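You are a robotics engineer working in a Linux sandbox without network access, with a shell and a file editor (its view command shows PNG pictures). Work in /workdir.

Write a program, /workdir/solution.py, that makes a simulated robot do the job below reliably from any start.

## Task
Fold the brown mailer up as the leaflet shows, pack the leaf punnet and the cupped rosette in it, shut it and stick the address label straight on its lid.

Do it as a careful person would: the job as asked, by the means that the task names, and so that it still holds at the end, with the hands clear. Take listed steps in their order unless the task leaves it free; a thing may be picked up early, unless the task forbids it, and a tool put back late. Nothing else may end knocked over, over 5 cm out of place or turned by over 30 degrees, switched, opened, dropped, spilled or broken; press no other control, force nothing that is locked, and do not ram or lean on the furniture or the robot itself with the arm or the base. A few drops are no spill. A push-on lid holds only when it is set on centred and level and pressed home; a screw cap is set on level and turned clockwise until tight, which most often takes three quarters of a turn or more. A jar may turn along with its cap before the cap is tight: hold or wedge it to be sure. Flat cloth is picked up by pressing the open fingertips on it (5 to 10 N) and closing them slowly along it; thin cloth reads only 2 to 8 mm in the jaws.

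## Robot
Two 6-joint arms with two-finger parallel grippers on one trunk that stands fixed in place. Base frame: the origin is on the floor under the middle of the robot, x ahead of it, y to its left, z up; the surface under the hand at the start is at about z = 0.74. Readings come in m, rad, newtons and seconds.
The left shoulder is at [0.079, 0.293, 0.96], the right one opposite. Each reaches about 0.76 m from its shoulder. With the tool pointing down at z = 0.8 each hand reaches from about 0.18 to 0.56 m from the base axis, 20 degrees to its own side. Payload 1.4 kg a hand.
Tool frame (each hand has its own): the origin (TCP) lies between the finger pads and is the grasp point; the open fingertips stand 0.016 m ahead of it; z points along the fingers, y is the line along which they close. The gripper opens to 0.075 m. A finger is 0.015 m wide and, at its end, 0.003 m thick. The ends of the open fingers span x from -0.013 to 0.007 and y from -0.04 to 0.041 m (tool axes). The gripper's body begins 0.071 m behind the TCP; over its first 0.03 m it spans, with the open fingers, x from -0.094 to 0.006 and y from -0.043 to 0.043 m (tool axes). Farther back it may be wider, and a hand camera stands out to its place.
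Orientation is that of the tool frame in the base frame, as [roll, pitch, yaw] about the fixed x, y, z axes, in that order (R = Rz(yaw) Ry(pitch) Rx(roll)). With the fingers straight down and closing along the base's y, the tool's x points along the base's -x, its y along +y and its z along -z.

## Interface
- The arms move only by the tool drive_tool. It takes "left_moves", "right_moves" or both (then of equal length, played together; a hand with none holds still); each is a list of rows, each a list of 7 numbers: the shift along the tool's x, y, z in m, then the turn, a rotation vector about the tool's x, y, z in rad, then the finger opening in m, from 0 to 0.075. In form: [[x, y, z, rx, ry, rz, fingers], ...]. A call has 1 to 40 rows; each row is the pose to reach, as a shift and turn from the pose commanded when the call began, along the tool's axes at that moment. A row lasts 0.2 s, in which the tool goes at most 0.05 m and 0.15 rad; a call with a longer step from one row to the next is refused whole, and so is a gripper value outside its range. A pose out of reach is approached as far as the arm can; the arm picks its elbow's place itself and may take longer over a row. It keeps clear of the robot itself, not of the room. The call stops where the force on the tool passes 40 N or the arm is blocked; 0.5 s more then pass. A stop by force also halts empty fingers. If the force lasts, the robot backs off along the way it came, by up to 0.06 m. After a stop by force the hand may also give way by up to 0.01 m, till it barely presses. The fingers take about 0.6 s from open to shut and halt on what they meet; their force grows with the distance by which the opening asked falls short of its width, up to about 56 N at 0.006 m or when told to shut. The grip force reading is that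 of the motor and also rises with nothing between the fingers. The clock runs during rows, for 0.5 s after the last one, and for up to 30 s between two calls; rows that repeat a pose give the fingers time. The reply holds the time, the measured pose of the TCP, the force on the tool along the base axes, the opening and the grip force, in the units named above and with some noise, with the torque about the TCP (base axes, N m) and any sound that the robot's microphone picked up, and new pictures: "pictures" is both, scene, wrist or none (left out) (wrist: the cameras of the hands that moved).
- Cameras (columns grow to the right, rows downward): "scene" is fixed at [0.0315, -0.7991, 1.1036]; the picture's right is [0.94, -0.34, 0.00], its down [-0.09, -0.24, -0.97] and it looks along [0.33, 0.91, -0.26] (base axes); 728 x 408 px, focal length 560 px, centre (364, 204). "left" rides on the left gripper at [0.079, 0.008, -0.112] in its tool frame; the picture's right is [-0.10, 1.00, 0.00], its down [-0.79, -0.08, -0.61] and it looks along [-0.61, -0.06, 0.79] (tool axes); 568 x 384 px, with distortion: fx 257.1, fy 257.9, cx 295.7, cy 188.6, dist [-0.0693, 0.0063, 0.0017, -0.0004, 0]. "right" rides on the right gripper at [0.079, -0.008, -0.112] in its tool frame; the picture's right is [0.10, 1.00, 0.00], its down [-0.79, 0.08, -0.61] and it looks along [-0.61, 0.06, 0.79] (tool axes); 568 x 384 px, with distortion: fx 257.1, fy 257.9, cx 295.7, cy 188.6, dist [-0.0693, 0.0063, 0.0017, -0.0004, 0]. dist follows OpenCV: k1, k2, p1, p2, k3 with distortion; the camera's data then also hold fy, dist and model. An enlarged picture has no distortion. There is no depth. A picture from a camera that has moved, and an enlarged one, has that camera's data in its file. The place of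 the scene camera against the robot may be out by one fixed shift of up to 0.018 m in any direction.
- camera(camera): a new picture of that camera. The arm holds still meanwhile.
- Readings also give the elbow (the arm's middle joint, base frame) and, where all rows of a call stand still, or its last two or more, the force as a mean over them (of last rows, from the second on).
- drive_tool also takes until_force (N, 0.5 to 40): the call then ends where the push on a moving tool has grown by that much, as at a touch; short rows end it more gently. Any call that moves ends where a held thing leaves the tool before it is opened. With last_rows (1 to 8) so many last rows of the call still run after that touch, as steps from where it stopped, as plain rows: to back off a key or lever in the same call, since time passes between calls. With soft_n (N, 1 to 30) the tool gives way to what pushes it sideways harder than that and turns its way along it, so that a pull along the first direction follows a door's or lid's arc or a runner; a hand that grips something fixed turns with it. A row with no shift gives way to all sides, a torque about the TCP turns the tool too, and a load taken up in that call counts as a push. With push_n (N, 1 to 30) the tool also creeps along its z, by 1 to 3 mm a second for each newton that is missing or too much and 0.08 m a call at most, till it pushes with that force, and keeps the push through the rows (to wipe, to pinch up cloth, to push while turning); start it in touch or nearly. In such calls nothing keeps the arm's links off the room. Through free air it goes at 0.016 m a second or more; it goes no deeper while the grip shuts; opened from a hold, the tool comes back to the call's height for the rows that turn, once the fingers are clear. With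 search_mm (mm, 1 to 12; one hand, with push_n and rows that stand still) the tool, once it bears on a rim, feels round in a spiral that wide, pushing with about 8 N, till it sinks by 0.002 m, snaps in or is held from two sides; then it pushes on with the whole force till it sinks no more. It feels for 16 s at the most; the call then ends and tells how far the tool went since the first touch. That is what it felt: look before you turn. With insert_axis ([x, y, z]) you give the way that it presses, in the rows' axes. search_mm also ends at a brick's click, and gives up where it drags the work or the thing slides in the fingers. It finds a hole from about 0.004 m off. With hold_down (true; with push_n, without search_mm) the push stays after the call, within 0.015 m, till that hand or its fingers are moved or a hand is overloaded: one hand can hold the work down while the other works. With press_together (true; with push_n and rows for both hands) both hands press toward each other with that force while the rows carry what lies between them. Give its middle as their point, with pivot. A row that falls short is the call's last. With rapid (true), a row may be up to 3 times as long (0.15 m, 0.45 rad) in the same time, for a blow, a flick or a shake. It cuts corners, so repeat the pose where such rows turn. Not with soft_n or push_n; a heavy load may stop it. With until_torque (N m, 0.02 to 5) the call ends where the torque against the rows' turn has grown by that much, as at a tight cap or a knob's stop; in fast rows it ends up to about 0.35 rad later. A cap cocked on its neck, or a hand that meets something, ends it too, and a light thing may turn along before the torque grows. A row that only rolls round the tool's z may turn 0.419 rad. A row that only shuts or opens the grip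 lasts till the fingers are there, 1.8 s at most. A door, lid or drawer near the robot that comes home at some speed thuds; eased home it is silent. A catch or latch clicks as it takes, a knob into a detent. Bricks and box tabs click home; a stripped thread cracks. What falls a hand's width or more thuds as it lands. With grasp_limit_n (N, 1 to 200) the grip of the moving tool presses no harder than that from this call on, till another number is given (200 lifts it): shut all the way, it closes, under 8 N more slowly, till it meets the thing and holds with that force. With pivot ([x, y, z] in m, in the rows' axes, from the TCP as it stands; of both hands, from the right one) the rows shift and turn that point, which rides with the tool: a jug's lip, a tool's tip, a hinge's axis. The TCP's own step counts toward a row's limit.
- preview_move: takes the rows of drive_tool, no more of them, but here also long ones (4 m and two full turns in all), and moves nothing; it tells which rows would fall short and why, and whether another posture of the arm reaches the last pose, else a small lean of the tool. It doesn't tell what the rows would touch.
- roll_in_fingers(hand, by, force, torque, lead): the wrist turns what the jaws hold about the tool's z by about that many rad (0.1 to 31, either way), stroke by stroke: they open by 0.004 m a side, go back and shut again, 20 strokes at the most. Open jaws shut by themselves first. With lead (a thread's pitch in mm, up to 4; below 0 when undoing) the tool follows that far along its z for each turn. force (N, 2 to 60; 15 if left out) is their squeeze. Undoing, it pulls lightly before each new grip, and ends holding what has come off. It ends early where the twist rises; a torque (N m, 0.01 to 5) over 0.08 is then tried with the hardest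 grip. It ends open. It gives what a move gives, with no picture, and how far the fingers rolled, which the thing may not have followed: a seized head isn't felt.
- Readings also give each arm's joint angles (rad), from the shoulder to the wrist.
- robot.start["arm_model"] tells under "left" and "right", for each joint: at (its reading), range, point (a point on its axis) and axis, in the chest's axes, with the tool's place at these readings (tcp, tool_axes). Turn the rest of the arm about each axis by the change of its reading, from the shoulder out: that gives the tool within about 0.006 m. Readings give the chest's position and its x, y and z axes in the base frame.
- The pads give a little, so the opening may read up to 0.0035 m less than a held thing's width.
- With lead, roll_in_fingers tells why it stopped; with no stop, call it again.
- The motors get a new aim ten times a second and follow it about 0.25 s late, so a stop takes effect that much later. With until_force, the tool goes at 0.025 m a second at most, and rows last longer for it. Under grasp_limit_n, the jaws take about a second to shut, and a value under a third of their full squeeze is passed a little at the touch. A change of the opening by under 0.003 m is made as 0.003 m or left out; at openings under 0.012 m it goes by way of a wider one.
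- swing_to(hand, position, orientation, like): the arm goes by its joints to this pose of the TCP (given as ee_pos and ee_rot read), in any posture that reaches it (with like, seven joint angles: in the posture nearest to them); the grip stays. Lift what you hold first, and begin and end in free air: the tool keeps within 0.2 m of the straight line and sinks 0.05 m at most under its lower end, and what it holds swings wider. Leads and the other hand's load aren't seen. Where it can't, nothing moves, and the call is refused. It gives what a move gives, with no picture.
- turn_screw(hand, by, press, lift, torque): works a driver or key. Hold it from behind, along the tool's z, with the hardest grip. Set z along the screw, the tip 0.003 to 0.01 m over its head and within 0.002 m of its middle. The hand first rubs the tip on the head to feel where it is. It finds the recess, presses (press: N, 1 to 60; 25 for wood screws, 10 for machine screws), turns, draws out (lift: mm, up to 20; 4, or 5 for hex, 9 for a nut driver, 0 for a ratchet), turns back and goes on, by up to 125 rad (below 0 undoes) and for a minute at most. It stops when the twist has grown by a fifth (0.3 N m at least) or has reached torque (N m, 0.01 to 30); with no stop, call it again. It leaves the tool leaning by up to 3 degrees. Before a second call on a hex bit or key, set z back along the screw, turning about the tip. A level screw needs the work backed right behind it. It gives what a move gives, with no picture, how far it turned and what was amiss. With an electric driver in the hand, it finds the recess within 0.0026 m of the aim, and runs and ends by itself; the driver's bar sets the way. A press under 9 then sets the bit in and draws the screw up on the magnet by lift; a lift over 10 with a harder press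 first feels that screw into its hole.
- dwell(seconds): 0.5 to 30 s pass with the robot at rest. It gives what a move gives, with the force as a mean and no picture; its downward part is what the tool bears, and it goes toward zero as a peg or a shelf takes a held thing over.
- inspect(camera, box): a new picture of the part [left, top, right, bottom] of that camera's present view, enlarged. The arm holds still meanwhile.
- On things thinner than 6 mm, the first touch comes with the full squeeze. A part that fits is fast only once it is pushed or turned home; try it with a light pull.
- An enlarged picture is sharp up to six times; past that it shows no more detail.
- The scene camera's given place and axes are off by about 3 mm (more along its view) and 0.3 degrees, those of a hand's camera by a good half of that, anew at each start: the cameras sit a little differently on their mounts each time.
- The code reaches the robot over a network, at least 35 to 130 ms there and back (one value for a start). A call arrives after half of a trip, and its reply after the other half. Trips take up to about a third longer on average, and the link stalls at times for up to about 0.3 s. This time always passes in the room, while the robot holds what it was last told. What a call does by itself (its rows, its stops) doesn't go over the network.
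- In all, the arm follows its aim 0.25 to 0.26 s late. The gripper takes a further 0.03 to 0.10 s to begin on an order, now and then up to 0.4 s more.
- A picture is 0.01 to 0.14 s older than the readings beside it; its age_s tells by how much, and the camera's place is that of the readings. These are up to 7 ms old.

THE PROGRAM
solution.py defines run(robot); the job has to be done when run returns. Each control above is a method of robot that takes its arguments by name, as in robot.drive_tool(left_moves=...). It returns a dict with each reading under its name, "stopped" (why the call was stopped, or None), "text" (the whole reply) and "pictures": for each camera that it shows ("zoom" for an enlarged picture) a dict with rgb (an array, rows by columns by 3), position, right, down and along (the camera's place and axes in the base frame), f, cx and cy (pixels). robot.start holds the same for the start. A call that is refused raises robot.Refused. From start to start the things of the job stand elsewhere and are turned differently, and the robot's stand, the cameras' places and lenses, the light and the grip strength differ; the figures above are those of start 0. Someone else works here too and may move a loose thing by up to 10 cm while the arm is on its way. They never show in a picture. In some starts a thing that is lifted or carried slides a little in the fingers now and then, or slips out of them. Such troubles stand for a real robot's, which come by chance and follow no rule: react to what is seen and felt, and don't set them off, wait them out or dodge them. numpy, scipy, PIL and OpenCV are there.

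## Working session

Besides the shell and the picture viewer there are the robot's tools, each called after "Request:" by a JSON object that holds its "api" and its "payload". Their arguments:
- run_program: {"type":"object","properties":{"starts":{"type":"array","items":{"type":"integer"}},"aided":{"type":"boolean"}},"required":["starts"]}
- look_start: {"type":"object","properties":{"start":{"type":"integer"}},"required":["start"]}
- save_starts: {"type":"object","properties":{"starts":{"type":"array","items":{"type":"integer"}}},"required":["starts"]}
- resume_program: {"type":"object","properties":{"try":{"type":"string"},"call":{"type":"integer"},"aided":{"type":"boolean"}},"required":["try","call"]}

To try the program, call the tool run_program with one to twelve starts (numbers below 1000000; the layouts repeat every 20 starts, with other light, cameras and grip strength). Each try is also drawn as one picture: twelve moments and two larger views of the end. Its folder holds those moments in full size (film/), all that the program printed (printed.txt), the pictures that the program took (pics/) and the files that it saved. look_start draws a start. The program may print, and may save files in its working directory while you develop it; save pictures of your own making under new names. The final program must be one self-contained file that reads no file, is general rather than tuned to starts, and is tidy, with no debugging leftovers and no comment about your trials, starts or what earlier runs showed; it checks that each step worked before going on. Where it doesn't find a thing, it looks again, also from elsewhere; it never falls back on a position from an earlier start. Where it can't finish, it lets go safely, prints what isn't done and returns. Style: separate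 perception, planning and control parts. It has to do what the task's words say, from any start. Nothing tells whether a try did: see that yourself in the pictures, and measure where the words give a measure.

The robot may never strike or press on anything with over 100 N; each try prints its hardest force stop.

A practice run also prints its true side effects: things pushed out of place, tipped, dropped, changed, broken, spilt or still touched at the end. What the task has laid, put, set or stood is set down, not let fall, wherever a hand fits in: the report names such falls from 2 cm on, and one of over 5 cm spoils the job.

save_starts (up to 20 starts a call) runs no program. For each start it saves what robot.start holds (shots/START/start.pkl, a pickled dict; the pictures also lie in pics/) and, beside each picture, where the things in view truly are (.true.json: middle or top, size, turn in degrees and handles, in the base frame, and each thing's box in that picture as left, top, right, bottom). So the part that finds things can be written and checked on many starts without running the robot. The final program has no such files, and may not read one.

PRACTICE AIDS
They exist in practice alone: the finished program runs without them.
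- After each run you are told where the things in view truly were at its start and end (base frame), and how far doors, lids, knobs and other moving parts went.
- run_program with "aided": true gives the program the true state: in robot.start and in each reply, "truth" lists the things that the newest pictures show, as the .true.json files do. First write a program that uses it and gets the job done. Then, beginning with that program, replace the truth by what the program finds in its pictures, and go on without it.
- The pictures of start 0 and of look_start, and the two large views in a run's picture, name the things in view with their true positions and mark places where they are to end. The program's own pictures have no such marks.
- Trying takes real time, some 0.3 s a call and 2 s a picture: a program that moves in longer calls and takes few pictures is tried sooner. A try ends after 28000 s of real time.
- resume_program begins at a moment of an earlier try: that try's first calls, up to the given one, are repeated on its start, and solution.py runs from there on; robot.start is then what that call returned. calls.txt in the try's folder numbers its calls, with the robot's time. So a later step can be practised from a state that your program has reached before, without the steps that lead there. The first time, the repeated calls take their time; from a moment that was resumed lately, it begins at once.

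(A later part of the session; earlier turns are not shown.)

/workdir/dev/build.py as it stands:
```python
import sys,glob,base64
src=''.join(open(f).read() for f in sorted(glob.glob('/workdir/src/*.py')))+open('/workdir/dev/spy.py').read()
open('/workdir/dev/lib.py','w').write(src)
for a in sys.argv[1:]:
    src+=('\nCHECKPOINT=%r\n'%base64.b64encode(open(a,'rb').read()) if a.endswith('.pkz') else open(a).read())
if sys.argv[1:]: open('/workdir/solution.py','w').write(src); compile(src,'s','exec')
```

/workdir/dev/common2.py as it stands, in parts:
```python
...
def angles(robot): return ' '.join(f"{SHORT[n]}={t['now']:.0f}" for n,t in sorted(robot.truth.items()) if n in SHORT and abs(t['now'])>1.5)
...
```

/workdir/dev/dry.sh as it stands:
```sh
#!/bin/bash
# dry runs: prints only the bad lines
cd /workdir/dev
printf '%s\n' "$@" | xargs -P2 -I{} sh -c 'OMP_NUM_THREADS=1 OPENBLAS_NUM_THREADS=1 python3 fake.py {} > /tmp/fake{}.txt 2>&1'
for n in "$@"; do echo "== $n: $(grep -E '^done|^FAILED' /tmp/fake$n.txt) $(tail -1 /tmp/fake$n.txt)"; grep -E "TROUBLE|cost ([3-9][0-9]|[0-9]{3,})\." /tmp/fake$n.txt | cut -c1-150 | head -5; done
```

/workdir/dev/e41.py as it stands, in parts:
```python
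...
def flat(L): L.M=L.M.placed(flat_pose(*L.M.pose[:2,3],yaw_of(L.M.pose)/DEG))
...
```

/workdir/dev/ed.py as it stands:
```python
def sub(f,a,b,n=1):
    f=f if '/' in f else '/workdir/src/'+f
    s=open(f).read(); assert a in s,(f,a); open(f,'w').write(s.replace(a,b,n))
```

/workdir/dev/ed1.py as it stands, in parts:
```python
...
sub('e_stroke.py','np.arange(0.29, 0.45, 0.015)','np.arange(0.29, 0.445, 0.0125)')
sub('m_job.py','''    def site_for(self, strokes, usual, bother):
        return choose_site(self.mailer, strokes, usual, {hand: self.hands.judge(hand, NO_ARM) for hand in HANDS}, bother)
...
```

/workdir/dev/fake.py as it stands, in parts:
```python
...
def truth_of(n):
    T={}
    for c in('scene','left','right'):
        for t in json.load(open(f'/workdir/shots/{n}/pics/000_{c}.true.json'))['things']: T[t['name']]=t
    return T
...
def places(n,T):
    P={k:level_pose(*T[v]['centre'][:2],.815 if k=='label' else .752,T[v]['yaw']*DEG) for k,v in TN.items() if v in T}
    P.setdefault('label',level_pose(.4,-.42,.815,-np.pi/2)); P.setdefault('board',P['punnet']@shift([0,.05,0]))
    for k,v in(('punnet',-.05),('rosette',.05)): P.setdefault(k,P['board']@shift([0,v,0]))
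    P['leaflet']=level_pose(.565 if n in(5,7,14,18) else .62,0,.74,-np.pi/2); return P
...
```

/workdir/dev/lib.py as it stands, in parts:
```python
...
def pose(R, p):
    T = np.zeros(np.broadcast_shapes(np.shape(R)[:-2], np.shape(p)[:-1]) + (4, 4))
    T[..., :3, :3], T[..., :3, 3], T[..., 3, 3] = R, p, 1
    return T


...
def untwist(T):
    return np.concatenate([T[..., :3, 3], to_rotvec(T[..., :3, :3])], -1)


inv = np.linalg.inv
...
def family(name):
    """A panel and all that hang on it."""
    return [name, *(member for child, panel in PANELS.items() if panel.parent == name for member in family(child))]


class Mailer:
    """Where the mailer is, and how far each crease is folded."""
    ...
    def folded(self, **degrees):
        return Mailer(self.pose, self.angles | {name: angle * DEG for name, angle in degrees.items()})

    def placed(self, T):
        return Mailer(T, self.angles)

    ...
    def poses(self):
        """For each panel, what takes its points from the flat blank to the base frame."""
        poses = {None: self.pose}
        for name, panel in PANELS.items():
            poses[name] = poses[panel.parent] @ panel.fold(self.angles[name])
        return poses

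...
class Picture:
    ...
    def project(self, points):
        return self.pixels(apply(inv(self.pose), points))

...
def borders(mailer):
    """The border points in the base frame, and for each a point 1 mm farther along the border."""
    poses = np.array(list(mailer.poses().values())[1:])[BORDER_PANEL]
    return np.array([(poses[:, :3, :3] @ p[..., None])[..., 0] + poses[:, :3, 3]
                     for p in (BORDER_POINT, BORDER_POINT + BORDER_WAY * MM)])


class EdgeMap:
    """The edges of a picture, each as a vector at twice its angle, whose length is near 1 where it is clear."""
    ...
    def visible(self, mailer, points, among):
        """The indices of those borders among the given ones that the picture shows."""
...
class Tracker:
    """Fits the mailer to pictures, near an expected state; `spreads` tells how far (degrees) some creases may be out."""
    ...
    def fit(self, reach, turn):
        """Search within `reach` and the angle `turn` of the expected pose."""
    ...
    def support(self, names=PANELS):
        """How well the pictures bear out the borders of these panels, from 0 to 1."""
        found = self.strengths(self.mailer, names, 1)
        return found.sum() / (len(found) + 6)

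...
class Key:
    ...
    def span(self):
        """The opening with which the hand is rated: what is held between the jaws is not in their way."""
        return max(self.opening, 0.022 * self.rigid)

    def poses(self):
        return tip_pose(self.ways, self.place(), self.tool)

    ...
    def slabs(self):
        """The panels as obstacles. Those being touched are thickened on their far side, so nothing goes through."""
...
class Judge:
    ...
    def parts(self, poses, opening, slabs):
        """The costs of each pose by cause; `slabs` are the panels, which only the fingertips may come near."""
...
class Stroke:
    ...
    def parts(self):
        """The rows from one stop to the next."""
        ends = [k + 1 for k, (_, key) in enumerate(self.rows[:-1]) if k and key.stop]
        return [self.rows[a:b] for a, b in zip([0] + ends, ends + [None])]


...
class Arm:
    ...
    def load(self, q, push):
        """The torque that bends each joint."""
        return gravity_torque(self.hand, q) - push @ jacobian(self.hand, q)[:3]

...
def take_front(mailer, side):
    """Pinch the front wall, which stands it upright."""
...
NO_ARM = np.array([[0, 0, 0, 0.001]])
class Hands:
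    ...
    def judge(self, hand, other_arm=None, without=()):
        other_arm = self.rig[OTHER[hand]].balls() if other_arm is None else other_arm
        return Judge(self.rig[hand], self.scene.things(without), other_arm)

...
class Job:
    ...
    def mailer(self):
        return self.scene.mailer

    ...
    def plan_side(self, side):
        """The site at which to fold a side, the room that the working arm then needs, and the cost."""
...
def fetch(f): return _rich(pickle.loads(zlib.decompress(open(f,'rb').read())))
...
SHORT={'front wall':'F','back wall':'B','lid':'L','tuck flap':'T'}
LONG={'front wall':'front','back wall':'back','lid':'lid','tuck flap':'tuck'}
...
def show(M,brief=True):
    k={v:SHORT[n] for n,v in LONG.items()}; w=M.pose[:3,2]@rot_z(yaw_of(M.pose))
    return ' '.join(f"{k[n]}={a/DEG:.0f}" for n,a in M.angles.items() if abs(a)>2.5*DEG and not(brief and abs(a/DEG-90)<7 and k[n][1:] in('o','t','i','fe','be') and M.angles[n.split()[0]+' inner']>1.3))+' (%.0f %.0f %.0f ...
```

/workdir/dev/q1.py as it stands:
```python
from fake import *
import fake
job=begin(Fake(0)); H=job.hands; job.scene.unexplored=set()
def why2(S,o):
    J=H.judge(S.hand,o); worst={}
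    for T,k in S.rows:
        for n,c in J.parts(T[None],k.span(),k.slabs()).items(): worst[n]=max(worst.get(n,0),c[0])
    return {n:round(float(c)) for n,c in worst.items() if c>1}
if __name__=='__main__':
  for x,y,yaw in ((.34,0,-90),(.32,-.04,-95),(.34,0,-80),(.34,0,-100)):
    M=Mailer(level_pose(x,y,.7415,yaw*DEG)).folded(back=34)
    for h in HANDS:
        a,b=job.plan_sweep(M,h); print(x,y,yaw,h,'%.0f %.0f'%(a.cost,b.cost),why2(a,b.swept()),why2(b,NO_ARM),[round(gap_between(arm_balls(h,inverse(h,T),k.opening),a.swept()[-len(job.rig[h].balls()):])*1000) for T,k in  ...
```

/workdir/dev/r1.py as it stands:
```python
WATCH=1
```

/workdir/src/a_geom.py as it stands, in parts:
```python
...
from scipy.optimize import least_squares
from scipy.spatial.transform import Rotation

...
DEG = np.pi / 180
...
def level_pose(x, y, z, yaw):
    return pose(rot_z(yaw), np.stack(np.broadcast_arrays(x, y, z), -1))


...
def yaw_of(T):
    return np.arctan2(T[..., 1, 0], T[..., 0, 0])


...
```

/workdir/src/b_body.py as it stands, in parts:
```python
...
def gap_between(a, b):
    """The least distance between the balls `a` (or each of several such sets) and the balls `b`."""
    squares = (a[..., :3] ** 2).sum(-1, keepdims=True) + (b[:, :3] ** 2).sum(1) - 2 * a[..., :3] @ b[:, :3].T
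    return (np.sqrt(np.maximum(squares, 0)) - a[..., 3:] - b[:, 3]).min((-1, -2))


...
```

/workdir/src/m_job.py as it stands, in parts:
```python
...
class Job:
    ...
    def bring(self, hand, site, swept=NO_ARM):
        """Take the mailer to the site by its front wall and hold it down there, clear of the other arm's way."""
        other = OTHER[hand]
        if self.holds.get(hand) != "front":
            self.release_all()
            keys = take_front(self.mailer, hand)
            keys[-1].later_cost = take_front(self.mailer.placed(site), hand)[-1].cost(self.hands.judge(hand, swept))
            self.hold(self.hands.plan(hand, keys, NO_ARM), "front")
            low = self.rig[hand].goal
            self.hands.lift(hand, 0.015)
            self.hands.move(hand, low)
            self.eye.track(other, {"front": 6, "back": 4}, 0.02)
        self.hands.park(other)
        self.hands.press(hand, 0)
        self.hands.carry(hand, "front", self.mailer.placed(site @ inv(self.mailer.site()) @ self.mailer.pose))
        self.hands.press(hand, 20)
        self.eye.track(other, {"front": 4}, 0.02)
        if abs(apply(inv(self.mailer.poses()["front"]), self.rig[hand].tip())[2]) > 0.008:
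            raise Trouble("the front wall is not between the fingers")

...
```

```bash
cd /workdir/dev; free -m | head -2; python3 - <<'E'
from ed import sub
sub('b_body.py','''    squares = (a[..., :3] ** 2).sum(-1, keepdims=True) + (b[:, :3] ** 2).sum(1) - 2 * a[..., :3] @ b[:, :3].T
    return (np.sqrt(np.maximum(squares, 0)) - a[..., 3:] - b[:, 3]).min((-1, -2))
''','''    flat = a.reshape(-1, 4)
    gaps = np.concatenate([(cdist(flat[k:k + 500, :3], b[:, :3]) - b[:, 3]).min(1) for k in range(0, len(flat), 500)])
    return (gaps.reshape(a.shape[:-1]) - a[..., 3]).min(-1)
''')
sub('a_geom.py','from scipy.spatial.transform','from scipy.spatial.distance import cdist\nfrom scipy.spatial.transform')
E
python3 build.py; cat > q2.py <<'E'
from q1 import *
import time
grep=open('/tmp/fake4.txt').read(); print([l for l in grep.split('\n') if 'site' in l][:8])
job.scene.places=places(4,truth_of(4)); S=re.findall(r'site \((\S+) (\S+) (\S+)\)',grep)
here=[float(x) for x in S[3]]; job.scene.mailer=Mailer(level_pose(here[0]/1000,here[1]/1000,.7415,here[2]*DEG)).folded(back=91,front=50)
site,swept,c=job.plan_side('right'); print(site[:2,3],yaw_of(site)/DEG,c)
for M,o in((job.mailer,NO_ARM),(job.mailer.placed(site),swept)):
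  for k in take_front(M,'left'):
    P=H.judge('left',o).parts(k.poses(),k.span(),k.slabs()); print({n:v.round().astype(int).tolist() for n,v in P.items() if v.max()>3})
E
python3 q2.py
```

```text
               total        used        free      shared  buff/cache   available
Mem:            3984         330        3571          13         303        3654
['  site (290 -100 -65) 3.6', '  site (290 -100 -85) 1.8', '  site (353 -100 -70) 8.8', '  site (340 -120 -90) 6.6', '  site (365 -120 -85) 91.6', '  site (315 -20 -70) 8.7', '  site (315 -20 -70) 8.7', '  site (315 -20 -70) 8.7']
[ 0.32 -0.02] -70.0 31.83499923585819
{'joints': [0, 0, 0, 0, 141, 139, 137, 137]}
{'joints': [0, 0, 0, 0, 146, 144, 142, 141]}
{'joints': [0, 0, 0, 0, 146, 144, 142, 141]}
{'joints': [0, 0, 0, 0, 197, 196, 196, 196], 'plinth': [137, 120, 116, 114, 0, 0, 0, 0]}
{'joints': [0, 0, 0, 0, 201, 200, 199, 199], 'plinth': [133, 129, 126, 122, 0, 0, 0, 0], 'other arm': [0, 0, 2, 107, 0, 0, 0, 0]}
{'joints': [0, 0, 0, 0, 201, 200, 199, 199], 'plinth': [129, 124, 120, 116, 0, 0, 0, 0], 'other arm': [0, 0, 1, 4, 0, 0, 0, 0]}
```

```bash
cd /workdir/dev; python3 - <<'E'
from ed import sub
sub('m_job.py','take_front(self.mailer.placed(site), hand)[-1]','take_front(self.mailer.placed(site).folded(front=90), hand)[-1]')
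E
python3 build.py full.py r1.py ../runs/102_start0/ck_0122.pkz; (./dry.sh 4 11 2 3 5 8 9 10 12 13 15 16 17 > /tmp/dry.txt 2>&1 &)
```

```text
(no output)
```

Request:
{"api": "resume_program", "payload": {"try": "102_start0", "call": 122, "aided": true}}

```text
start 0: the program ran to its end; ended at 1052 s after 329 calls; force stops 0; side effects: post box front is still touched; picture: runs/103_start0/film.png
truly, at the start (base frame, m): brown mailer middle [0.26, -0.028, 0.741], turned -127.0 degrees; leaf punnet middle [0.474, 0.295, 0.76], turned 32.0 degrees; brown mailer inside top [0.263, -0.03, 0.743], turned -127.0 degrees; cupped rosette middle [0.421, 0.38, 0.763], turned 32.0 degrees; address label middle [0.339, -0.344, 0.815], turned -90.0 degrees; brown mailer back wall middle [0.324, -0.077, 0.741], turned to -0.0 degrees (shut 90.0, open 0.0); brown mailer right back ear middle [0.262, -0.156, 0.741], turned to 0.0 degrees (shut 90.0, open 0.0); brown mailer left inner wall middle [0.371, 0.119, 0.741], turned to -0.0 degrees (shut 90.0, open 0.0); brown mailer lid middle [0.387, -0.124, 0.741], turned to -0.0 degrees (shut 90.0, open 0.0); brown mailer right lid wing middle [0.329, -0.2, 0.741], turned to 0.0 degrees (shut 90.0, open 0.0); brown mailer left wall top middle [0.35, 0.092, 0.741], turned to -0.0 degrees (shut 90.0, open 0.0); brown mailer right outer wall middle [0.19, -0.12, 0.741], turned to -0.0 degrees (shut 90.0, open 0.0); brown mailer left outer wall middle [0.329, 0.064, 0.741], turned to -0.0 degrees (shut 90.0, open 0.0); brown mailer left front ear middle [0.258, 0.101, 0.741], turned to -0.0 degrees (shut 90.0, open 0.0); brown mailer tuck flap middle [0.447, -0.17, 0.741], turned to -0.0 degrees (shut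 90.0, open 0.0); brown mailer left back ear middle [0.384, 0.005, 0.741], turned to 0.0 degrees (shut 90.0, open 0.0)
truly, at the end (base frame, m): brown mailer middle [0.387, -0.053, 0.742], turned -85.0 degrees; leaf punnet middle [0.474, 0.295, 0.76], turned 32.0 degrees; brown mailer inside top [0.391, -0.053, 0.743], turned -85.0 degrees; cupped rosette middle [0.421, 0.38, 0.763], turned 32.0 degrees; address label middle [0.339, -0.344, 0.815], turned -90.0 degrees; brown mailer right front ear middle [0.346, -0.158, 0.771], turned to -1.2 degrees (shut 90.0, open 0.0); brown mailer front wall middle [0.338, -0.057, 0.773], turned to 89.1 degrees (shut 90.0, open 0.0); brown mailer right outer wall middle [0.397, -0.168, 0.742], turned to 0.4 degrees (shut 90.0, open 0.0); brown mailer right wall top middle [0.4, -0.202, 0.742], turned to -0.2 degrees (shut 90.0, open 0.0); brown mailer tuck flap middle [0.514, -0.041, 0.909], turned to -1.1 degrees (shut 90.0, open 0.0); brown mailer right back ear middle [0.462, -0.148, 0.766], turned to -10.0 degrees (shut 90.0, open 0.0); brown mailer back wall middle [0.45, -0.047, 0.77], turned to 62.4 degrees (shut 90.0, open 0.0); brown mailer left front ear middle [0.352, 0.024, 0.772], turned to 90.8 degrees (shut 90.0, open 0.0); brown mailer right inner wall middle [0.403, -0.236, 0.742], turned to 0.1 degrees (shut 90.0, open 0.0); brown mailer left lid wing middle [0.487, 0.048, 0.835], turned to -33.4 degrees (shut 90.0, open 0.0); brown mailer lid middle [0.484, -0.044, 0.841], turned to 3.9 degrees (shut 90.0, open 0.0)
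truly, parts that move: brown mailer back wall turns from 90 (shut) to 0 (open) degrees: -0 at the start, -0 to 148.7 on the way, 62.4 at the end; brown mailer right back ear turns from 90 (shut) to 0 (open) degrees: 0 at the start, -29.5 to 0.2 on the way, -10 at the end; brown mailer left inner wall turns from 90 (shut) to 0 (open) degrees: -0 at the start, -0 to 108.9 on the way, 59.1 at the end; brown mailer lid turns from 90 (shut) to 0 (open) degrees: -0 at the start, -0.3 to 19.5 on the way, 3.9 at the end; brown mailer right lid wing turns from 90 (shut) to 0 (open) degrees: 0 at the start, 0 to 10.6 on the way, 1.1 at the end; brown mailer left wall top turns from 90 (shut) to 0 (open) degrees: -0 at the start, -0.3 to 86.8 on the way, 40.8 at the end; brown mailer right outer wall turns from 90 (shut) to 0 (open) degrees: -0 at the start, -0.1 to 4.5 on the way, 0.4 at the end; brown mailer left outer wall turns from 90 (shut) to 0 (open) degrees: -0 at the start, -0 to 90.5 on the way, 16.8 at the end
FAILED in folding the sides Trouble('the left wall did not work')
```

```bash
cd /workdir; cut -c1-170 runs/103_start0/dev.txt | sed 's/\. / /g; s/\.\]/]/g; s/  */ /g' | head -135
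```

```text
#122 sweep t=304
 site (328 20 -90) 2.2
 site (328 -0 -90) 2.1
 #142 track l2 s=0.61 B=30 (322 16 0 -93.4) | 0.6 1.1 -0.6 0.0° B+2 
 #143 right stroke on back cost 4.2 
 #148 [41 69 3] [45 63 2] lag [-4 3 4] w74 B=27 ro=4 (328 16 22 -93.4) tilt u0 v26
 #148 left stroke on front cost 7.0 
 #155 [ -44 -123 -2] [ -45 -124 -8] lag [0 0 1] w50 B=27 lo=3 ro=4 (327 16 22 -93.4) tilt u0 v26
 #157 [ -44 -113 0] [ -45 -113 -2] lag [ 0 -1 2] w50 F=3 B=27 lo=3 ro=4 (328 16 22 -93.4) tilt u0 v26
 #159 [ -44 -114 -0] [ -45 -113 -2] lag [-0 -1 -2] w50 F=30 B=27 lo=3 ro=4 (328 16 22 -93.5) tilt u0 v26
 #161 [ -45 -106 -12] [ -45 -113 -2] lag [ -1 -14 -7] w24 F=99 B=26 lo=3 ro=4 rfe=-6 (329 17 22 -94.5) tilt u0 v26
 #163 [ -51 -168 -15] [ -55 -165 19] lag [2 2 4] w50 F=51 B=26 lo=3 ro=4 (329 17 22 -94.4) tilt u0 v25
 #166 right stroke on right inner cost 0.2 
 #172 [178 -0 2] [175 0 2] lag [ 1 -3 0] w60 F=50 B=26 (323 18 0 -94.4)
 #175 track l2 s=0.54 F=50 B=26 (324 18 0 -94.5) | 1.1 0.3 -0.6 0.2° B+2 L-2 
#175 set_back t=415
 #175 left stroke on back cost 4.9 
 #184 [-92 211 5] [-92 214 0] lag [-1 -3 -1] w0 F=51 B=26 (324 18 0 -94.4)
 #186 [-80 206 6] [-79 207 0] lag [-2 -1 1] w0 F=51 B=26 (323 18 -0 -94.4)
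 #188 [-83 213 8] [-79 203 0] lag [-4 6 9] w0 F=51 B=50 L=3 (323 18 -0 -94.4)
 #190 [-78 208 -2] [-79 203 0] lag [ 0 -1 6] w0 F=51 B=68 L=7 (324 18 -0 -94.5)
 #192 [-76 202 -6] [-79 203 0] lag [ 3 -3 0] w0 F=51 B=84 L=7 (323 17 0 -94.4)
 #194 [-76 169 -1] [-76 170 -4] lag [-1 -5 -1] w0 F=51 B=96 L=7 (323 18 0 -94.4)
 #196 [-65 137 -5] [-66 135 -4] lag [ 0 -6 0] w0 F=51 B=116 L=5 (323 18 0 -94.4)
 #198 [-63 120 -4] [-55 102 -3] lag [ -9 -19 8] w0 F=50 B=138 L=6 lbe=-3 rbe=-3 (323 17 0 -94.4)
 #201 [-63 118 -1] [-55 98 -3] lag [ -9 -21 6] w0 F=50 B=149 L=15 lbe=-30 rbe=-30 (323 17 0 -94.4)
 #203 [-150 157 -34] [-150 160 -28] lag [-1 -4 0] w0 F=51 B=89 L=7 lbe=-14 rbe=-14 (323 18 0 -94.3)
 #208 track l3 s=0.50 F=50 B=89 L=7 rbe=-14 (323 18 0 -94.4) | 0.4 -0.4 -0.6 0.3° rbe+14 L+4 lw+2 B-3 BAD 
 spring back top 145 rest 89.1 share 0.656
#208 fold_sides t=474
 site (390 -40 -85) 2.8
 site (340 100 -80) 11.0
#211 set_ear left back t=483
 site (390 -40 -85) 2.8
 #211 right stroke on base cost 2.1 
 #216 [ 46 -54 45] [ 48 -49 33] lag [-15 16 12] w2 F=86 B=86 L=6 rbe=-14 (312 31 0 -95.1)
 #221 track l2 s=0.56 F=86 B=86 L=6 rbe=-14 (307 28 0 -95.0) | -0.9 -1.7 0.3 0.7° F-5 BAD 
 #228 track l2 s=0.53 F=88 B=85 L=6 rbe=-14 (375 -37 0 -82.5) | 0.3 1.4 -0.6 -0.1° 
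 #228 left stroke on left back ear cost 5.3 
 #232 [-103 81 4] [-106 78 -2] lag [3 4 3] w26 F=88 B=86 L=5 lbe=125 rbe=-14 (376 -38 -0 -82.4)
 #235 [-102 80 2] [-104 77 -2] lag [2 7 3] w15 F=88 B=83 L=6 lbe=149 rbe=-14 (377 -38 -0 -83.2)
 #237 [-108 107 -46] [-110 104 -45] lag [0 2 2] w38 F=88 B=87 L=6 lbe=90 rbe=-14 (377 -38 -0 -82.9)
 #246 track l5 s=0.52 F=88 B=86 L=6 lbe=81 rbe=-14 (377 -39 -0 -82.6) | -0.3 0.9 -0.6 0.1° 
 spring left back ear top 149 rest 81.1 share 0.578
#246 set_ear left back t=586
 #246 left stroke on left back ear cost 6.5 
 #249 [-68 47 34] [-106 78 -2] lag [-6 -1 -1] w26 F=90 B=41 L=5 lbe=-15 rbe=-14 (380 -41 2 -84.7) tilt u0 v-3
 #252 [-61 60 23] [-104 77 -2] lag [-3 4 1] w10 F=89 B=41 L=5 lbe=-10 rbe=-14 (380 -41 1 -84.4)
 #254 [-120 75 67] [-110 104 -45] lag [1 1 2] w38 F=88 B=52 L=5 lbe=-8 rbe=-8 (380 -41 0 -84.4)
 #263 track l5 s=0.44 F=88 B=54 L=5 lbe=-8 rbe=-8 (380 -41 0 -84.2) | -0.4 0.9 -0.5 0.1° rbe-5 B+21 lbe+97 BAD 
 spring left back ear top 160 rest -8.2 share -0.054
#263 set_ear left back t=638
 #263 left stroke on left back ear cost 45.8 {'joints': 4, 'left back ear': 3, 'left wing': 5}
 #268 [-98 83 -17] [-106 78 -2] lag [-22 20 -3] w26 F=90 B=81 L=4 lbe=43 lw=-60 rbe=-8 (389 -55 0 -88.9)
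 #271 [-81 80 -12] [-104 77 -2] lag [-15 16 0] w10 F=89 B=76 L=4 lbe=64 lw=-63 rbe=-8 (389 -55 -0 -88.8)
 #273 [-143 107 -15] [-110 104 -45] lag [ 0 -1 1] w36 F=89 B=71 L=4 lbe=36 lw=-34 rbe=-10 (386 -53 0 -87.1)
 #282 track l5 s=0.47 F=89 B=71 L=4 lbe=36 lw=-34 rbe=-10 (386 -53 0 -86.7) | -0.5 1.3 -0.1 -0.0° rbe+2 B-4 lw+34 lbe+18 BAD 
 spring left back ear top 160 rest 36.1 share 0.239
#282 set_ear left back t=690
 #282 left stroke on left back ear cost 36.2 {'joints': 2, 'back': 6, 'left back ear': 4}
 #287 [-100 76 -5] [-106 78 -2] lag [-4 2 -3] w26 F=89 B=72 L=4 lbe=130 lw=-34 rbe=-10 (386 -53 0 -86.6)
 #290 [-98 79 -2] [-104 77 -2] lag [-4 5 0] w11 F=89 B=74 L=5 lbe=172 lw=-34 rbe=-10 (387 -53 0 -87.0)
 #292 [-99 105 -49] [-110 104 -45] lag [1 1 1] w38 F=89 B=71 L=5 lbe=103 lw=-34 rbe=-10 (387 -53 0 -86.6)
 #295 track l2 s=0.54 F=89 B=71 L=5 lbe=103 lw=-34 rbe=-10 (387 -53 0 -86.6) | 0.1 0.8 -1.0 0.2° 
 spring left back ear top 160 rest 103.5 share 0.686
#295 set_ear left front t=722
 #295 left stroke on left front ear cost 7.3 
 #298 [-102 -76 -2] [-106 -78 -2] lag [ 1 -5 -2] w26 F=89 B=70 L=5 lfe=135 lbe=104 lw=-34 rbe=-10 (387 -53 0 -86.6)
 #301 [-103 -75 -2] [-104 -77 -2] lag [ 1 -4 -1] w14 F=89 B=70 L=5 lfe=160 lbe=104 lw=-34 rbe=-10 (387 -53 0 -86.4)
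 #303 [-107 -105 -45] [-110 -104 -45] lag [3 2 2] w38 F=89 B=70 L=5 lfe=96 lbe=104 lw=-34 rbe=-10 (387 -53 0 -86.4)
 #308 track l3 s=0.54 F=89 B=70 L=5 lfe=96 lbe=103 lw=-34 rbe=-10 (387 -53 0 -86.4) | 1.1 0.4 -0.4 0.2° 
 spring left front ear top 149 rest 95.7 share 0.682
#308 roll left t=762
 #309 left stroke on left inner cost 3.6 
 #313 [-216 -30 -9] [-203 -34 -9] lag [-5 -1 -1] w0 F=83 B=67 L=4 lo=4 lfe=96 lbe=103 lw=-34 rbe=-10 (385 -62 8 -85.6) tilt u-2 v5
 #318 [-201 -1 -6] [-192 -8 -3] lag [17 4 3] w66 F=88 B=67 L=5 lo=90 lt=29 li=12 lfe=96 lbe=103 lw=-34 rbe=-10 (385 -61 -0 -85.9)
 #320 [-196 -1 -4] [-198 -8 -3] lag [ 5 4 -0] w66 F=88 B=68 L=5 lo=90 lt=83 li=12 lfe=96 lbe=103 lw=-34 rbe=-10 (385 -61 0 -85.9)
 #322 [-196 -0 -3] [-197 -6 -3] lag [6 2 3] w59 F=88 B=67 L=5 lo=90 lt=65 li=59 lfe=96 lbe=103 lw=-34 rbe=-10 (385 -61 -0 -85.9)
 #324 [-193 -0 -2] [-195 -5 -3] lag [ 3 1 -0] w37 F=88 B=67 L=5 lo=89 lt=87 li=70 lfe=89 lbe=89 lw=-34 rbe=-10 (385 -61 0 -85.8)
 !! 325 stopped in row 5 (left hand): the held thing left the tool; the commanded pose is now the measured one []
 #327 [-192 -0 -1] [-193 -5 -2] lag [9 1 2] w17 F=88 B=67 L=5 lt=81 lw=-34 rbe=-10 (385 -61 -0 -85.8)
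 #332 left stroke on base cost 0.3 
 #334 [-97 -7 63] [-80 -10 65] lag [-10 -1 -2] w0 F=89 B=70 L=5 lo=39 lt=51 li=69 lfe=88 lbe=62 lw=-34 rbe=-10 (385 -61 -0 -85.6)
 #336 [-87 -19 101] [-80 -25 100] lag [0 2 1] w0 F=89 B=70 L=5 lo=42 lt=46 li=64 lfe=88 lbe=84 lw=-34 rbe=-10 (385 -61 -0 -85.5)
 #345 track l5 s=0.44 F=89 B=70 L=5 lo=43 lt=46 li=64 lfe=88 lbe=84 lw=-34 rbe=-10 (385 -60 0 -85.5) | -1.0 2.1 -1.0 -0.3° li+15 lbe+20 lt+28 lfe+7 BAD 
#345 roll left t=837
 #346 left stroke on left inner cost 3.6 
 #349 [-67 -33 11] [-203 -34 -9] lag [-1 -0 0] w0 F=84 B=69 L=5 lo=42 lt=46 li=64 lfe=88 lbe=84 lw=-34 rbe=-10 (383 -58 4 -85.4) tilt u0 v5
 #354 [-258 -3 -9] [-192 -8 -3] lag [17 3 0] w66 F=89 B=69 L=5 lo=42 lt=46 li=64 lfe=88 lbe=84 lw=-34 rbe=-10 (383 -58 0 -85.3)
 #356 [-258 -7 19] [-198 -8 -3] lag [ 2 -1 0] w66 F=89 B=69 L=5 lo=39 lt=51 li=71 lfe=88 lbe=84 lw=-34 rbe=-10 (383 -58 -0 -85.3)
 #358 [-242 -8 37] [-197 -6 -3] lag [-15 -3 10] w60 F=89 B=79 lo=18 lt=53 li=72 lfe=88 lbe=84 lw=-34 rbe=-10 (383 -58 -0 -85.3)
 #360 [-227 -7 10] [-195 -5 -3] lag [-21 -4 -6] w36 F=89 B=71 L=3 lo=3 lt=68 lw=-34 rbe=-10 (383 -58 0 -85.3)
 #362 [-226 -3 -4] [-193 -5 -2] lag [-4 1 2] w18 F=89 B=69 L=3 lo=15 lt=70 lw=-34 rbe=-10 (383 -58 -0 -85.3)
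 #367 left stroke on base cost 0.2 
 #369 [-95 -24 32] [-80 -10 65] lag [-18 -15 -33] w0 F=89 B=69 L=4 lo=20 lt=44 li=63 lfe=92 lbe=84 lw=-34 rbe=-10 (383 -57 -0 -85.4)
 #371 [-77 -22 102] [-80 -25 100] lag [0 2 2] w0 F=89 B=69 L=4 lo=20 lt=44 li=63 lfe=92 lbe=84 lw=-34 rbe=-10 (383 -57 -0 -85.4)
 #380 track l5 s=0.42 F=89 B=69 L=4 lo=19 lt=46 li=63 lfe=92 lbe=88 lw=-34 rbe=-10 (383 -57 0 -85.3) | 0.2 1.1 -1.0 0.1° lbe-4 li+17 lfe-4 BAD 
#380 roll left t=909
 #381 left stroke on left inner cost 3.5 
 #385 [-95 -35 -28] [-203 -34 -9] lag [-1 -1 0] w0 F=83 B=69 L=4 lo=20 lt=44 li=63 lfe=92 lbe=88 lw=-34 rbe=-10 (384 -56 5 -85.4) tilt u-0 v6
 #390 [-277 -5 34] [-192 -8 -3] lag [16 3 0] w66 F=89 B=69 L=4 lo=20 lt=44 li=63 lfe=92 lbe=88 lw=-34 rbe=-10 (383 -56 -0 -85.3)
 #392 [-247 -10 75] [-198 -8 -3] lag [-0 -2 -6] w66 F=89 B=69 L=4 lo=20 lt=44 li=63 lfe=92 lbe=88 lw=-34 rbe=-10 (384 -56 -0 -85.2)
 #394 [-216 -8 85] [-197 -6 -3] lag [-6 -2 -4] w60 F=89 B=69 L=4 lo=15 lt=42 li=61 lfe=92 lbe=88 lw=-34 rbe=-10 (384 -56 -0 -85.2)
 #396 [-191 -10 72] [-195 -5 -3] lag [-12 -6 -5] w36 F=89 B=69 L=4 lo=14 lt=42 li=61 lfe=92 lbe=88 lw=-34 rbe=-10 (384 -56 0 -85.1)
 #398 [-193 -5 67] [-193 -5 -2] lag [-0 0 2] w18 F=89 B=69 L=4 lo=17 lt=42 li=61 lfe=92 lbe=88 lw=-34 rbe=-10 (384 -55 0 -85.2)
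 #403 left stroke on base cost 0.2 
 #405 [-96 -25 31] [-80 -10 65] lag [-18 -14 -34] w0 F=89 B=62 L=4 lo=17 lt=41 li=60 lfe=90 lbe=88 lw=-34 rbe=-10 (384 -55 0 -85.2)
 #407 [-79 -24 101] [-80 -25 100] lag [-0 1 1] w0 F=89 B=62 L=4 lo=17 lt=41 li=60 lfe=90 lbe=88 lw=-34 rbe=-10 (384 -55 0 -85.2)
 #416 track l5 s=0.43 F=89 B=62 L=4 lo=17 lt=42 li=60 lfe=90 lbe=88 lw=-33 rbe=-10 (384 -55 0 -85.2) | 0.1 1.4 -0.9 0.1° li+31 lfe+2 BAD 
#416 roll left t=981
 #417 left stroke on left inner cost 3.5 
 #420 [-105 -31 -39] [-203 -34 -9] lag [-0 -0 1] w0 F=82 B=62 L=4 lo=17 lt=41 li=60 lfe=90 lbe=88 lw=-33 rbe=-10 (382 -55 5 -84.8) tilt u-0 v6
 #425 [-273 -3 52] [-192 -8 -3] lag [16 3 0] w66 F=89 B=63 L=4 lo=17 lt=41 li=60 lfe=90 lbe=88 lw=-33 rbe=-10 (382 -55 0 -84.8)
 #427 [-236 -7 91] [-198 -8 -3] lag [ 2 -1 -9] w66 F=89 B=62 L=4 lo=17 lt=41 li=60 lfe=90 lbe=88 lw=-33 rbe=-10 (382 -55 0 -84.8)
 #429 [-207 -4 90] [-197 -6 -3] lag [-5 -0 -8] w62 F=89 B=62 L=4 lo=14 lt=41 li=60 lfe=90 lbe=88 lw=-33 rbe=-10 (382 -55 0 -84.8)
 #431 [-188 -7 73] [-195 -5 -3] lag [-12 -4 -5] w36 F=89 B=62 L=4 lo=15 lt=41 li=59 lfe=90 lbe=88 lw=-33 rbe=-10 (382 -55 0 -84.8)
 #433 [-188 -2 67] [-193 -5 -2] lag [-1 0 1] w18 F=89 B=62 L=4 lo=17 lt=41 li=59 lfe=90 lbe=88 lw=-33 rbe=-10 (382 -55 0 -84.8)
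 #438 left stroke on base cost 0.2 
 #440 [-93 -16 32] [-80 -10 65] lag [-14 -8 -33] w0 F=89 B=62 L=4 lo=17 lt=41 li=59 lfe=91 lbe=88 lw=-33 rbe=-10 (382 -54 0 -84.8)
 #442 [-79 -22 102] [-80 -25 100] lag [1 0 2] w0 F=89 B=62 L=4 lo=17 lt=41 li=59 lfe=91 lbe=88 lw=-33 rbe=-10 (382 -54 0 -84.8)
 #451 track l5 s=0.43 F=89 B=62 L=4 lo=17 lt=41 li=59 lfe=91 lbe=88 lw=-33 rbe=-10 (383 -54 0 -84.9) | 0.3 1.0 -0.9 0.2° li+23 BAD 
 TROUBLE the left wall did not work
Traceback (most recent call last):
 File "solution.py", line 2811, in go_on
 DEV['stage']=n; stages[n]()
 ~~~~~~~~~^^
 File "solution.py", line 2793, in g
 try: return f(s,*a)
 ~^^^^^^
 File "solution.py", line 2453, in fold_sides
 self.repeat(f"the {side} wall", lambda: self.side_stands(side), partial(self.roll, side), side_parts(side))
 ~~~~~~~~~~~^^^^^^^^^^^^^^^^^^^^^^^^^^^^^^^^^^^^^^^^^^^^^^^^^^^^^^^^^^^^^^^^^^^^^^^^^^^^^^^^^^^^^^^^^^^^^^^^
 File "solution.py", line 2301, in repeat
 raise Trouble(f"{what} did not work")
<run_path>.Trouble: the left wall did not work
```

```bash
cd /workdir/dev; cat /tmp/dry.txt; cat > t9.py <<'E'
from lib import *
import glob,time,sys
def differ(M,t,names):
    d=untwist(inv(t.pose)@M.pose); k={v:SHORT[n] for n,v in LONG.items()}
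    a={k[n]:(M.angles[n]-t.angles[n])/DEG for n in names}
    return '%.1f %.1f %.1f° '%(*d[:2]*1000,d[5]/DEG)+' '.join(f'{n}{x:+.0f}' for n,x in a.items() if abs(x)>1.5)
if __name__=='__main__':
  for f in sys.argv[1:]:
    pics,exp,spr,things,a,t,seen=fetch(f)
    for p in pics: p.depth=p.depth.astype(np.float32)
    print(f[8:],show(t))
    for n in range(2,len(pics)+1):
        tr=Tracker(pics[:n],exp,spr,things); tr.fit(a[0] if a else .016,8*DEG)
        print('   ',n,'s%.2f'%tr.support(),' '.join(f'{k}:{tr.doubt[k]/DEG:.1f}/{tr.support(family(k)):.2f}' for k in tr.loose),'|',differ(tr.mailer,t,[LONG[n] for n in seen if n in LONG]))
    ims=[]
    for p in pics:
        im=np.ascontiguousarray(p.rgb[...,::-1]).copy(); e=EdgeMap(p,t.pose[:3,3],things); P=borders(tr.mailer)
        for x,y in p.project(P[0][e.visible(tr.mailer,P,True)]): cv2.circle(im,(int(x),int(y)),1,(0,0,255),-1)
        ims.append(cv2.resize(im,(568,384)))
    ims+=[ims[0]*0]*(-len(ims)%3); cv2.imwrite('/tmp/tr.png',np.vstack([np.hstack(ims[k:k+3]) for k in range(0,len(ims),3)]))
E
python3 t9.py ../runs/103_start0/tr_0246.pkz
```

```text
== 4: done sticking the label on #318 end real 64 t=980
== 11: done sticking the label on #305 end real 62 t=938
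== 2: done sticking the label on #306 end real 62 t=937
== 3: done sticking the label on #316 end real 63 t=965
== 5: done sticking the label on #305 end real 69 t=946
== 8: done sticking the label on #319 end real 73 t=987
== 9: done sticking the label on #305 end real 66 t=945
== 10: done sticking the label on #318 end real 68 t=957
== 12: done sticking the label on #305 end real 62 t=930
== 13: done sticking the label on #319 end real 69 t=967
== 15: done sticking the label on #319 end real 72 t=978
== 16: done sticking the label on #305 end real 67 t=938
== 17: done sticking the label on #321 end real 65 t=986
103_start0/tr_0246.pkz F=88 B=86 L=6 lbe=81 rbe=-14 (377 -39 -0 -82.6)
    2 s0.53 back:0.5/0.45 left back ear:1.9/-0.01 | 0.0 -0.1 0.0° 
    3 s0.53 back:0.4/0.46 left back ear:1.4/-0.03 | 0.2 0.3 -0.1° 
    4 s0.53 back:0.4/0.45 left back ear:1.0/-0.01 | -0.4 0.8 0.1° 
    5 s0.52 back:0.4/0.44 left back ear:1.0/-0.01 | -0.3 0.9 0.1° 
```

View /tmp/tr.png

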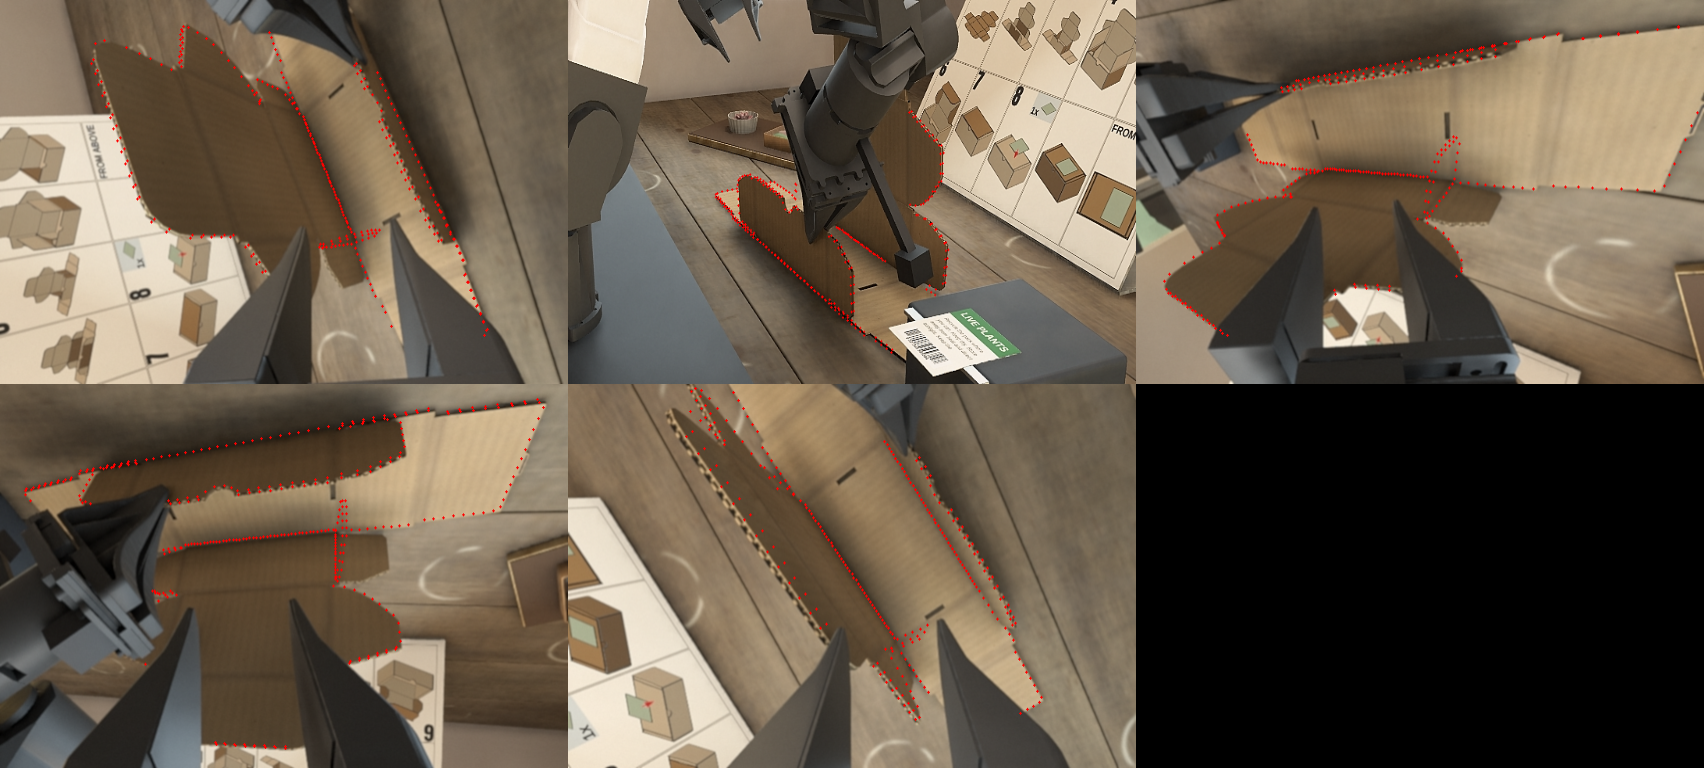

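```bash
cd /workdir; python3 - <<'E'
import json,glob
for f in sorted(glob.glob('shots/[0-3]/pics/*.true.json')):
    T=json.load(open(f))['things']; print(f[6:],len(T),sum('mailer' in t['name'] for t in T),[round((t['box'][2]-t['box'][0])*(t['box'][3]-t['box'][1])) for t in T if 'box' in t])
print(T[-1])
E
ls runs/103_start0/pics | tail -5; cat src/c_cam.py
```

```text
0/pics/000_left.true.json 16 13 [22554, 3233, 1638, 18944, 1560, 6699, 13447, 2046, 2520, 527, 9072, 3477, 6240, 2070]
0/pics/000_right.true.json 16 13 [24180, 1886, 999, 7480, 15609, 4176, 5025, 14260, 4140, 2944, 4410, 7560, 3630, 6512, 2000]
0/pics/000_scene.true.json 16 13 [3744, 779, 273, 3720, 3450, 1071, 880, 3936, 1764, 300, 255, 1254, 432, 798, 455]
1/pics/000_left.true.json 16 13 [21125, 6720, 1330, 1850, 8640, 8632, 4148, 3822, 8750, 4104, 1800, 10670, 2303, 2090]
1/pics/000_right.true.json 16 13 [16744, 3599, 1140, 4810, 1620, 6630, 8004, 1692, 4277, 6630, 6840, 2014, 9180, 2070, 270]
1/pics/000_scene.true.json 16 13 [4235, 924, 294, 2920, 840, 2574, 850, 804, 350, 2940, 2850, 1166, 1260, 420, 968]
2/pics/000_left.true.json 16 12 [18487, 2706, 1806, 1015, 16093, 10165, 2397, 2491, 4680, 10900, 19116, 2622, 4690, 5751, 2376]
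2/pics/000_right.true.json 16 12 [14445, 1922, 1360, 1628, 15228, 5310, 1394, 2295, 804, 5460, 17934, 1332, 2744, 4554, 1656]
2/pics/000_scene.true.json 16 12 [4859, 620, 360, 1755, 4059, 1200, 407, 1000, 559, 1541, 3390, 518, 576, 2464, 990]
3/pics/000_left.true.json 16 13 [8910, 2150, 1024, 1610, 3312, 702, 3519, 9912, 918, 3680, 1512, 896, 2565, 820]
3/pics/000_right.true.json 16 13 [13736, 2262, 1209, 2856, 3245, 7200, 2312, 6956, 13824, 1680, 6650, 2068, 1368, 3654, 1677]
3/pics/000_scene.true.json 16 13 [1776, 560, 234, 1300, 364, 884, 96, 960, 1260, 364, 1152, 234, 615, 516, 76]
{'name': 'brown mailer left wall top', 'centre': [0.465, 0.104, 0.741], 'moves': 'turns', 'axis': [0.91, -0.42, 0.0], 'pivot': [0.463, 0.101, 0.741], 'now': -0.0, 'shut_open': [90.0, 0.0], 'box': [325, 238, 363, 240]}
487_zoom.png
489_zoom.json
489_zoom.png
491_zoom.json
491_zoom.png

# ======================================================================
# Perception: cameras
# ======================================================================

class Picture:
    """A picture with its lens and the pose of its camera in the base frame."""

    def __init__(self, data):
        self.rgb = np.asarray(data["rgb"])
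        self.height, self.width = self.rgb.shape[:2]
        self.focal = np.array([data["f"], data.get("fy", data["f"])], float)
        self.centre = np.array([data["cx"], data["cy"]], float)
        self.dist = None if data.get("dist") is None else np.asarray(data["dist"], float)
        U, _, V = np.linalg.svd(np.array([data["right"], data["down"], data["along"]], float).T)
        self.pose = pose(U @ V, data["position"])
        self.depth = np.full((self.height, self.width), 9, np.float32)

    def pixels(self, points):
        """Where points given in the camera's frame appear."""
        depth = np.maximum(points[..., 2], 1e-3)
        x, y = points[..., 0] / depth, points[..., 1] / depth
        if self.dist is not None:
            k1, k2, p1, p2, k3 = self.dist
            r2 = np.minimum(x * x + y * y, 4.0)
            gain = 1 + r2 * (k1 + r2 * (k2 + r2 * k3))
            x, y = (x * gain + 2 * p1 * x * y + p2 * (r2 + 2 * x * x),
                    y * gain + p1 * (r2 + 2 * y * y) + 2 * p2 * x * y)
        return self.centre + self.focal * np.stack([x, y], -1)

    def project(self, points):
        return self.pixels(apply(inv(self.pose), points))

    def rays(self, pixels):
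        """Directions of sight in the base frame."""
        seen = (np.asarray(pixels, float) - self.centre) / self.focal
        x, y = seen[..., 0], seen[..., 1]
        if self.dist is not None:
            k1, k2, p1, p2, k3 = self.dist
            for _ in range(8):
                r2 = x * x + y * y
                gain = 1 + r2 * (k1 + r2 * (k2 + r2 * k3))
                x, y = ((seen[..., 0] - 2 * p1 * x * y - p2 * (r2 + 2 * x * x)) / gain,
                        (seen[..., 1] - p1 * (r2 + 2 * y * y) - 2 * p2 * x * y) / gain)
        return np.stack([x, y, np.ones_like(x)], -1) @ self.pose[:3, :3].T

    def on_level(self, pixels, z):
        rays = self.rays(pixels)
        return self.pose[:3, 3] + rays * ((z - self.pose[2, 3]) / rays[..., 2:3])

    def hide(self, balls):
        """Note how far each pixel sees before it meets the trunk or one of the balls."""
        rays = self.rays(np.stack(np.meshgrid(np.arange(1.5, self.width, 4), np.arange(1.5, self.height, 4)), -1))
        rays /= np.linalg.norm(rays, axis=2, keepdims=True)
        eye, radii = self.pose[:3, 3], balls[:, 3] + 1.5 * MM
        along = rays @ (balls[:, :3] - eye).T
        met = (along > radii) & (((balls[:, :3] - eye) ** 2).sum(1) - along ** 2 < radii ** 2)
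        depth = np.where(met, along - radii, 9).min(2)
        depth[Blocks(TRUNK).cover(eye, eye + 2 * rays.reshape(-1, 3)).reshape(depth.shape)] = 0
        depth = cv2.erode(depth.astype(np.float32), np.ones((2, 2), np.uint8))
        self.depth = cv2.resize(depth, (self.width, self.height), interpolation=cv2.INTER_NEAREST)
        self.depth[:4] = self.depth[-4:] = self.depth[:, :4] = self.depth[:, -4:] = 0

    def sees(self, points):
        """Which points, given in the camera's frame, are in the picture and not behind the robot."""
        ahead = (points[..., 2] > 0.02) & (np.hypot(points[..., 0], points[..., 1]) < 1.7 * points[..., 2])
        return ahead & (sample(self.depth, self.pixels(points), 0.0) > np.linalg.norm(points, axis=-1))

    def brightness(self, blur):
        return np.log(cv2.GaussianBlur(self.rgb.astype(np.float32).sum(2), (0, 0), blur) + 30)

    def level_view(self, image, z, corner, size, cell):
        """An image of this camera redrawn on a level plane (rows along x), and where it is valid."""
        i, j = np.meshgrid(np.arange(size[0]), np.arange(size[1]), indexing="ij")
        points = apply(inv(self.pose), np.stack([corner[0] + i * cell, corner[1] + j * cell, np.full(i.shape, z)], -1))
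        return sample(image, self.pixels(points)), self.sees(points)


def sample(image, pixels, outside=None):
    """Values of an image at fractional pixels."""
    shape = pixels.shape[:-1]
    flat = np.clip(pixels.reshape(-1, 2), -1e4, 1e4).astype(np.float32)
    count = len(flat)
    if count == 0:
        return np.zeros(shape + image.shape[2:], image.dtype)
    flat = np.resize(flat, (-(-count // 512), 512, 2))
    border = cv2.BORDER_REPLICATE if outside is None else cv2.BORDER_CONSTANT
    values = cv2.remap(image, flat, None, cv2.INTER_LINEAR, borderMode=border, borderValue=outside or 0)
    return values.reshape((-1,) + image.shape[2:])[:count].reshape(shape + image.shape[2:])
```

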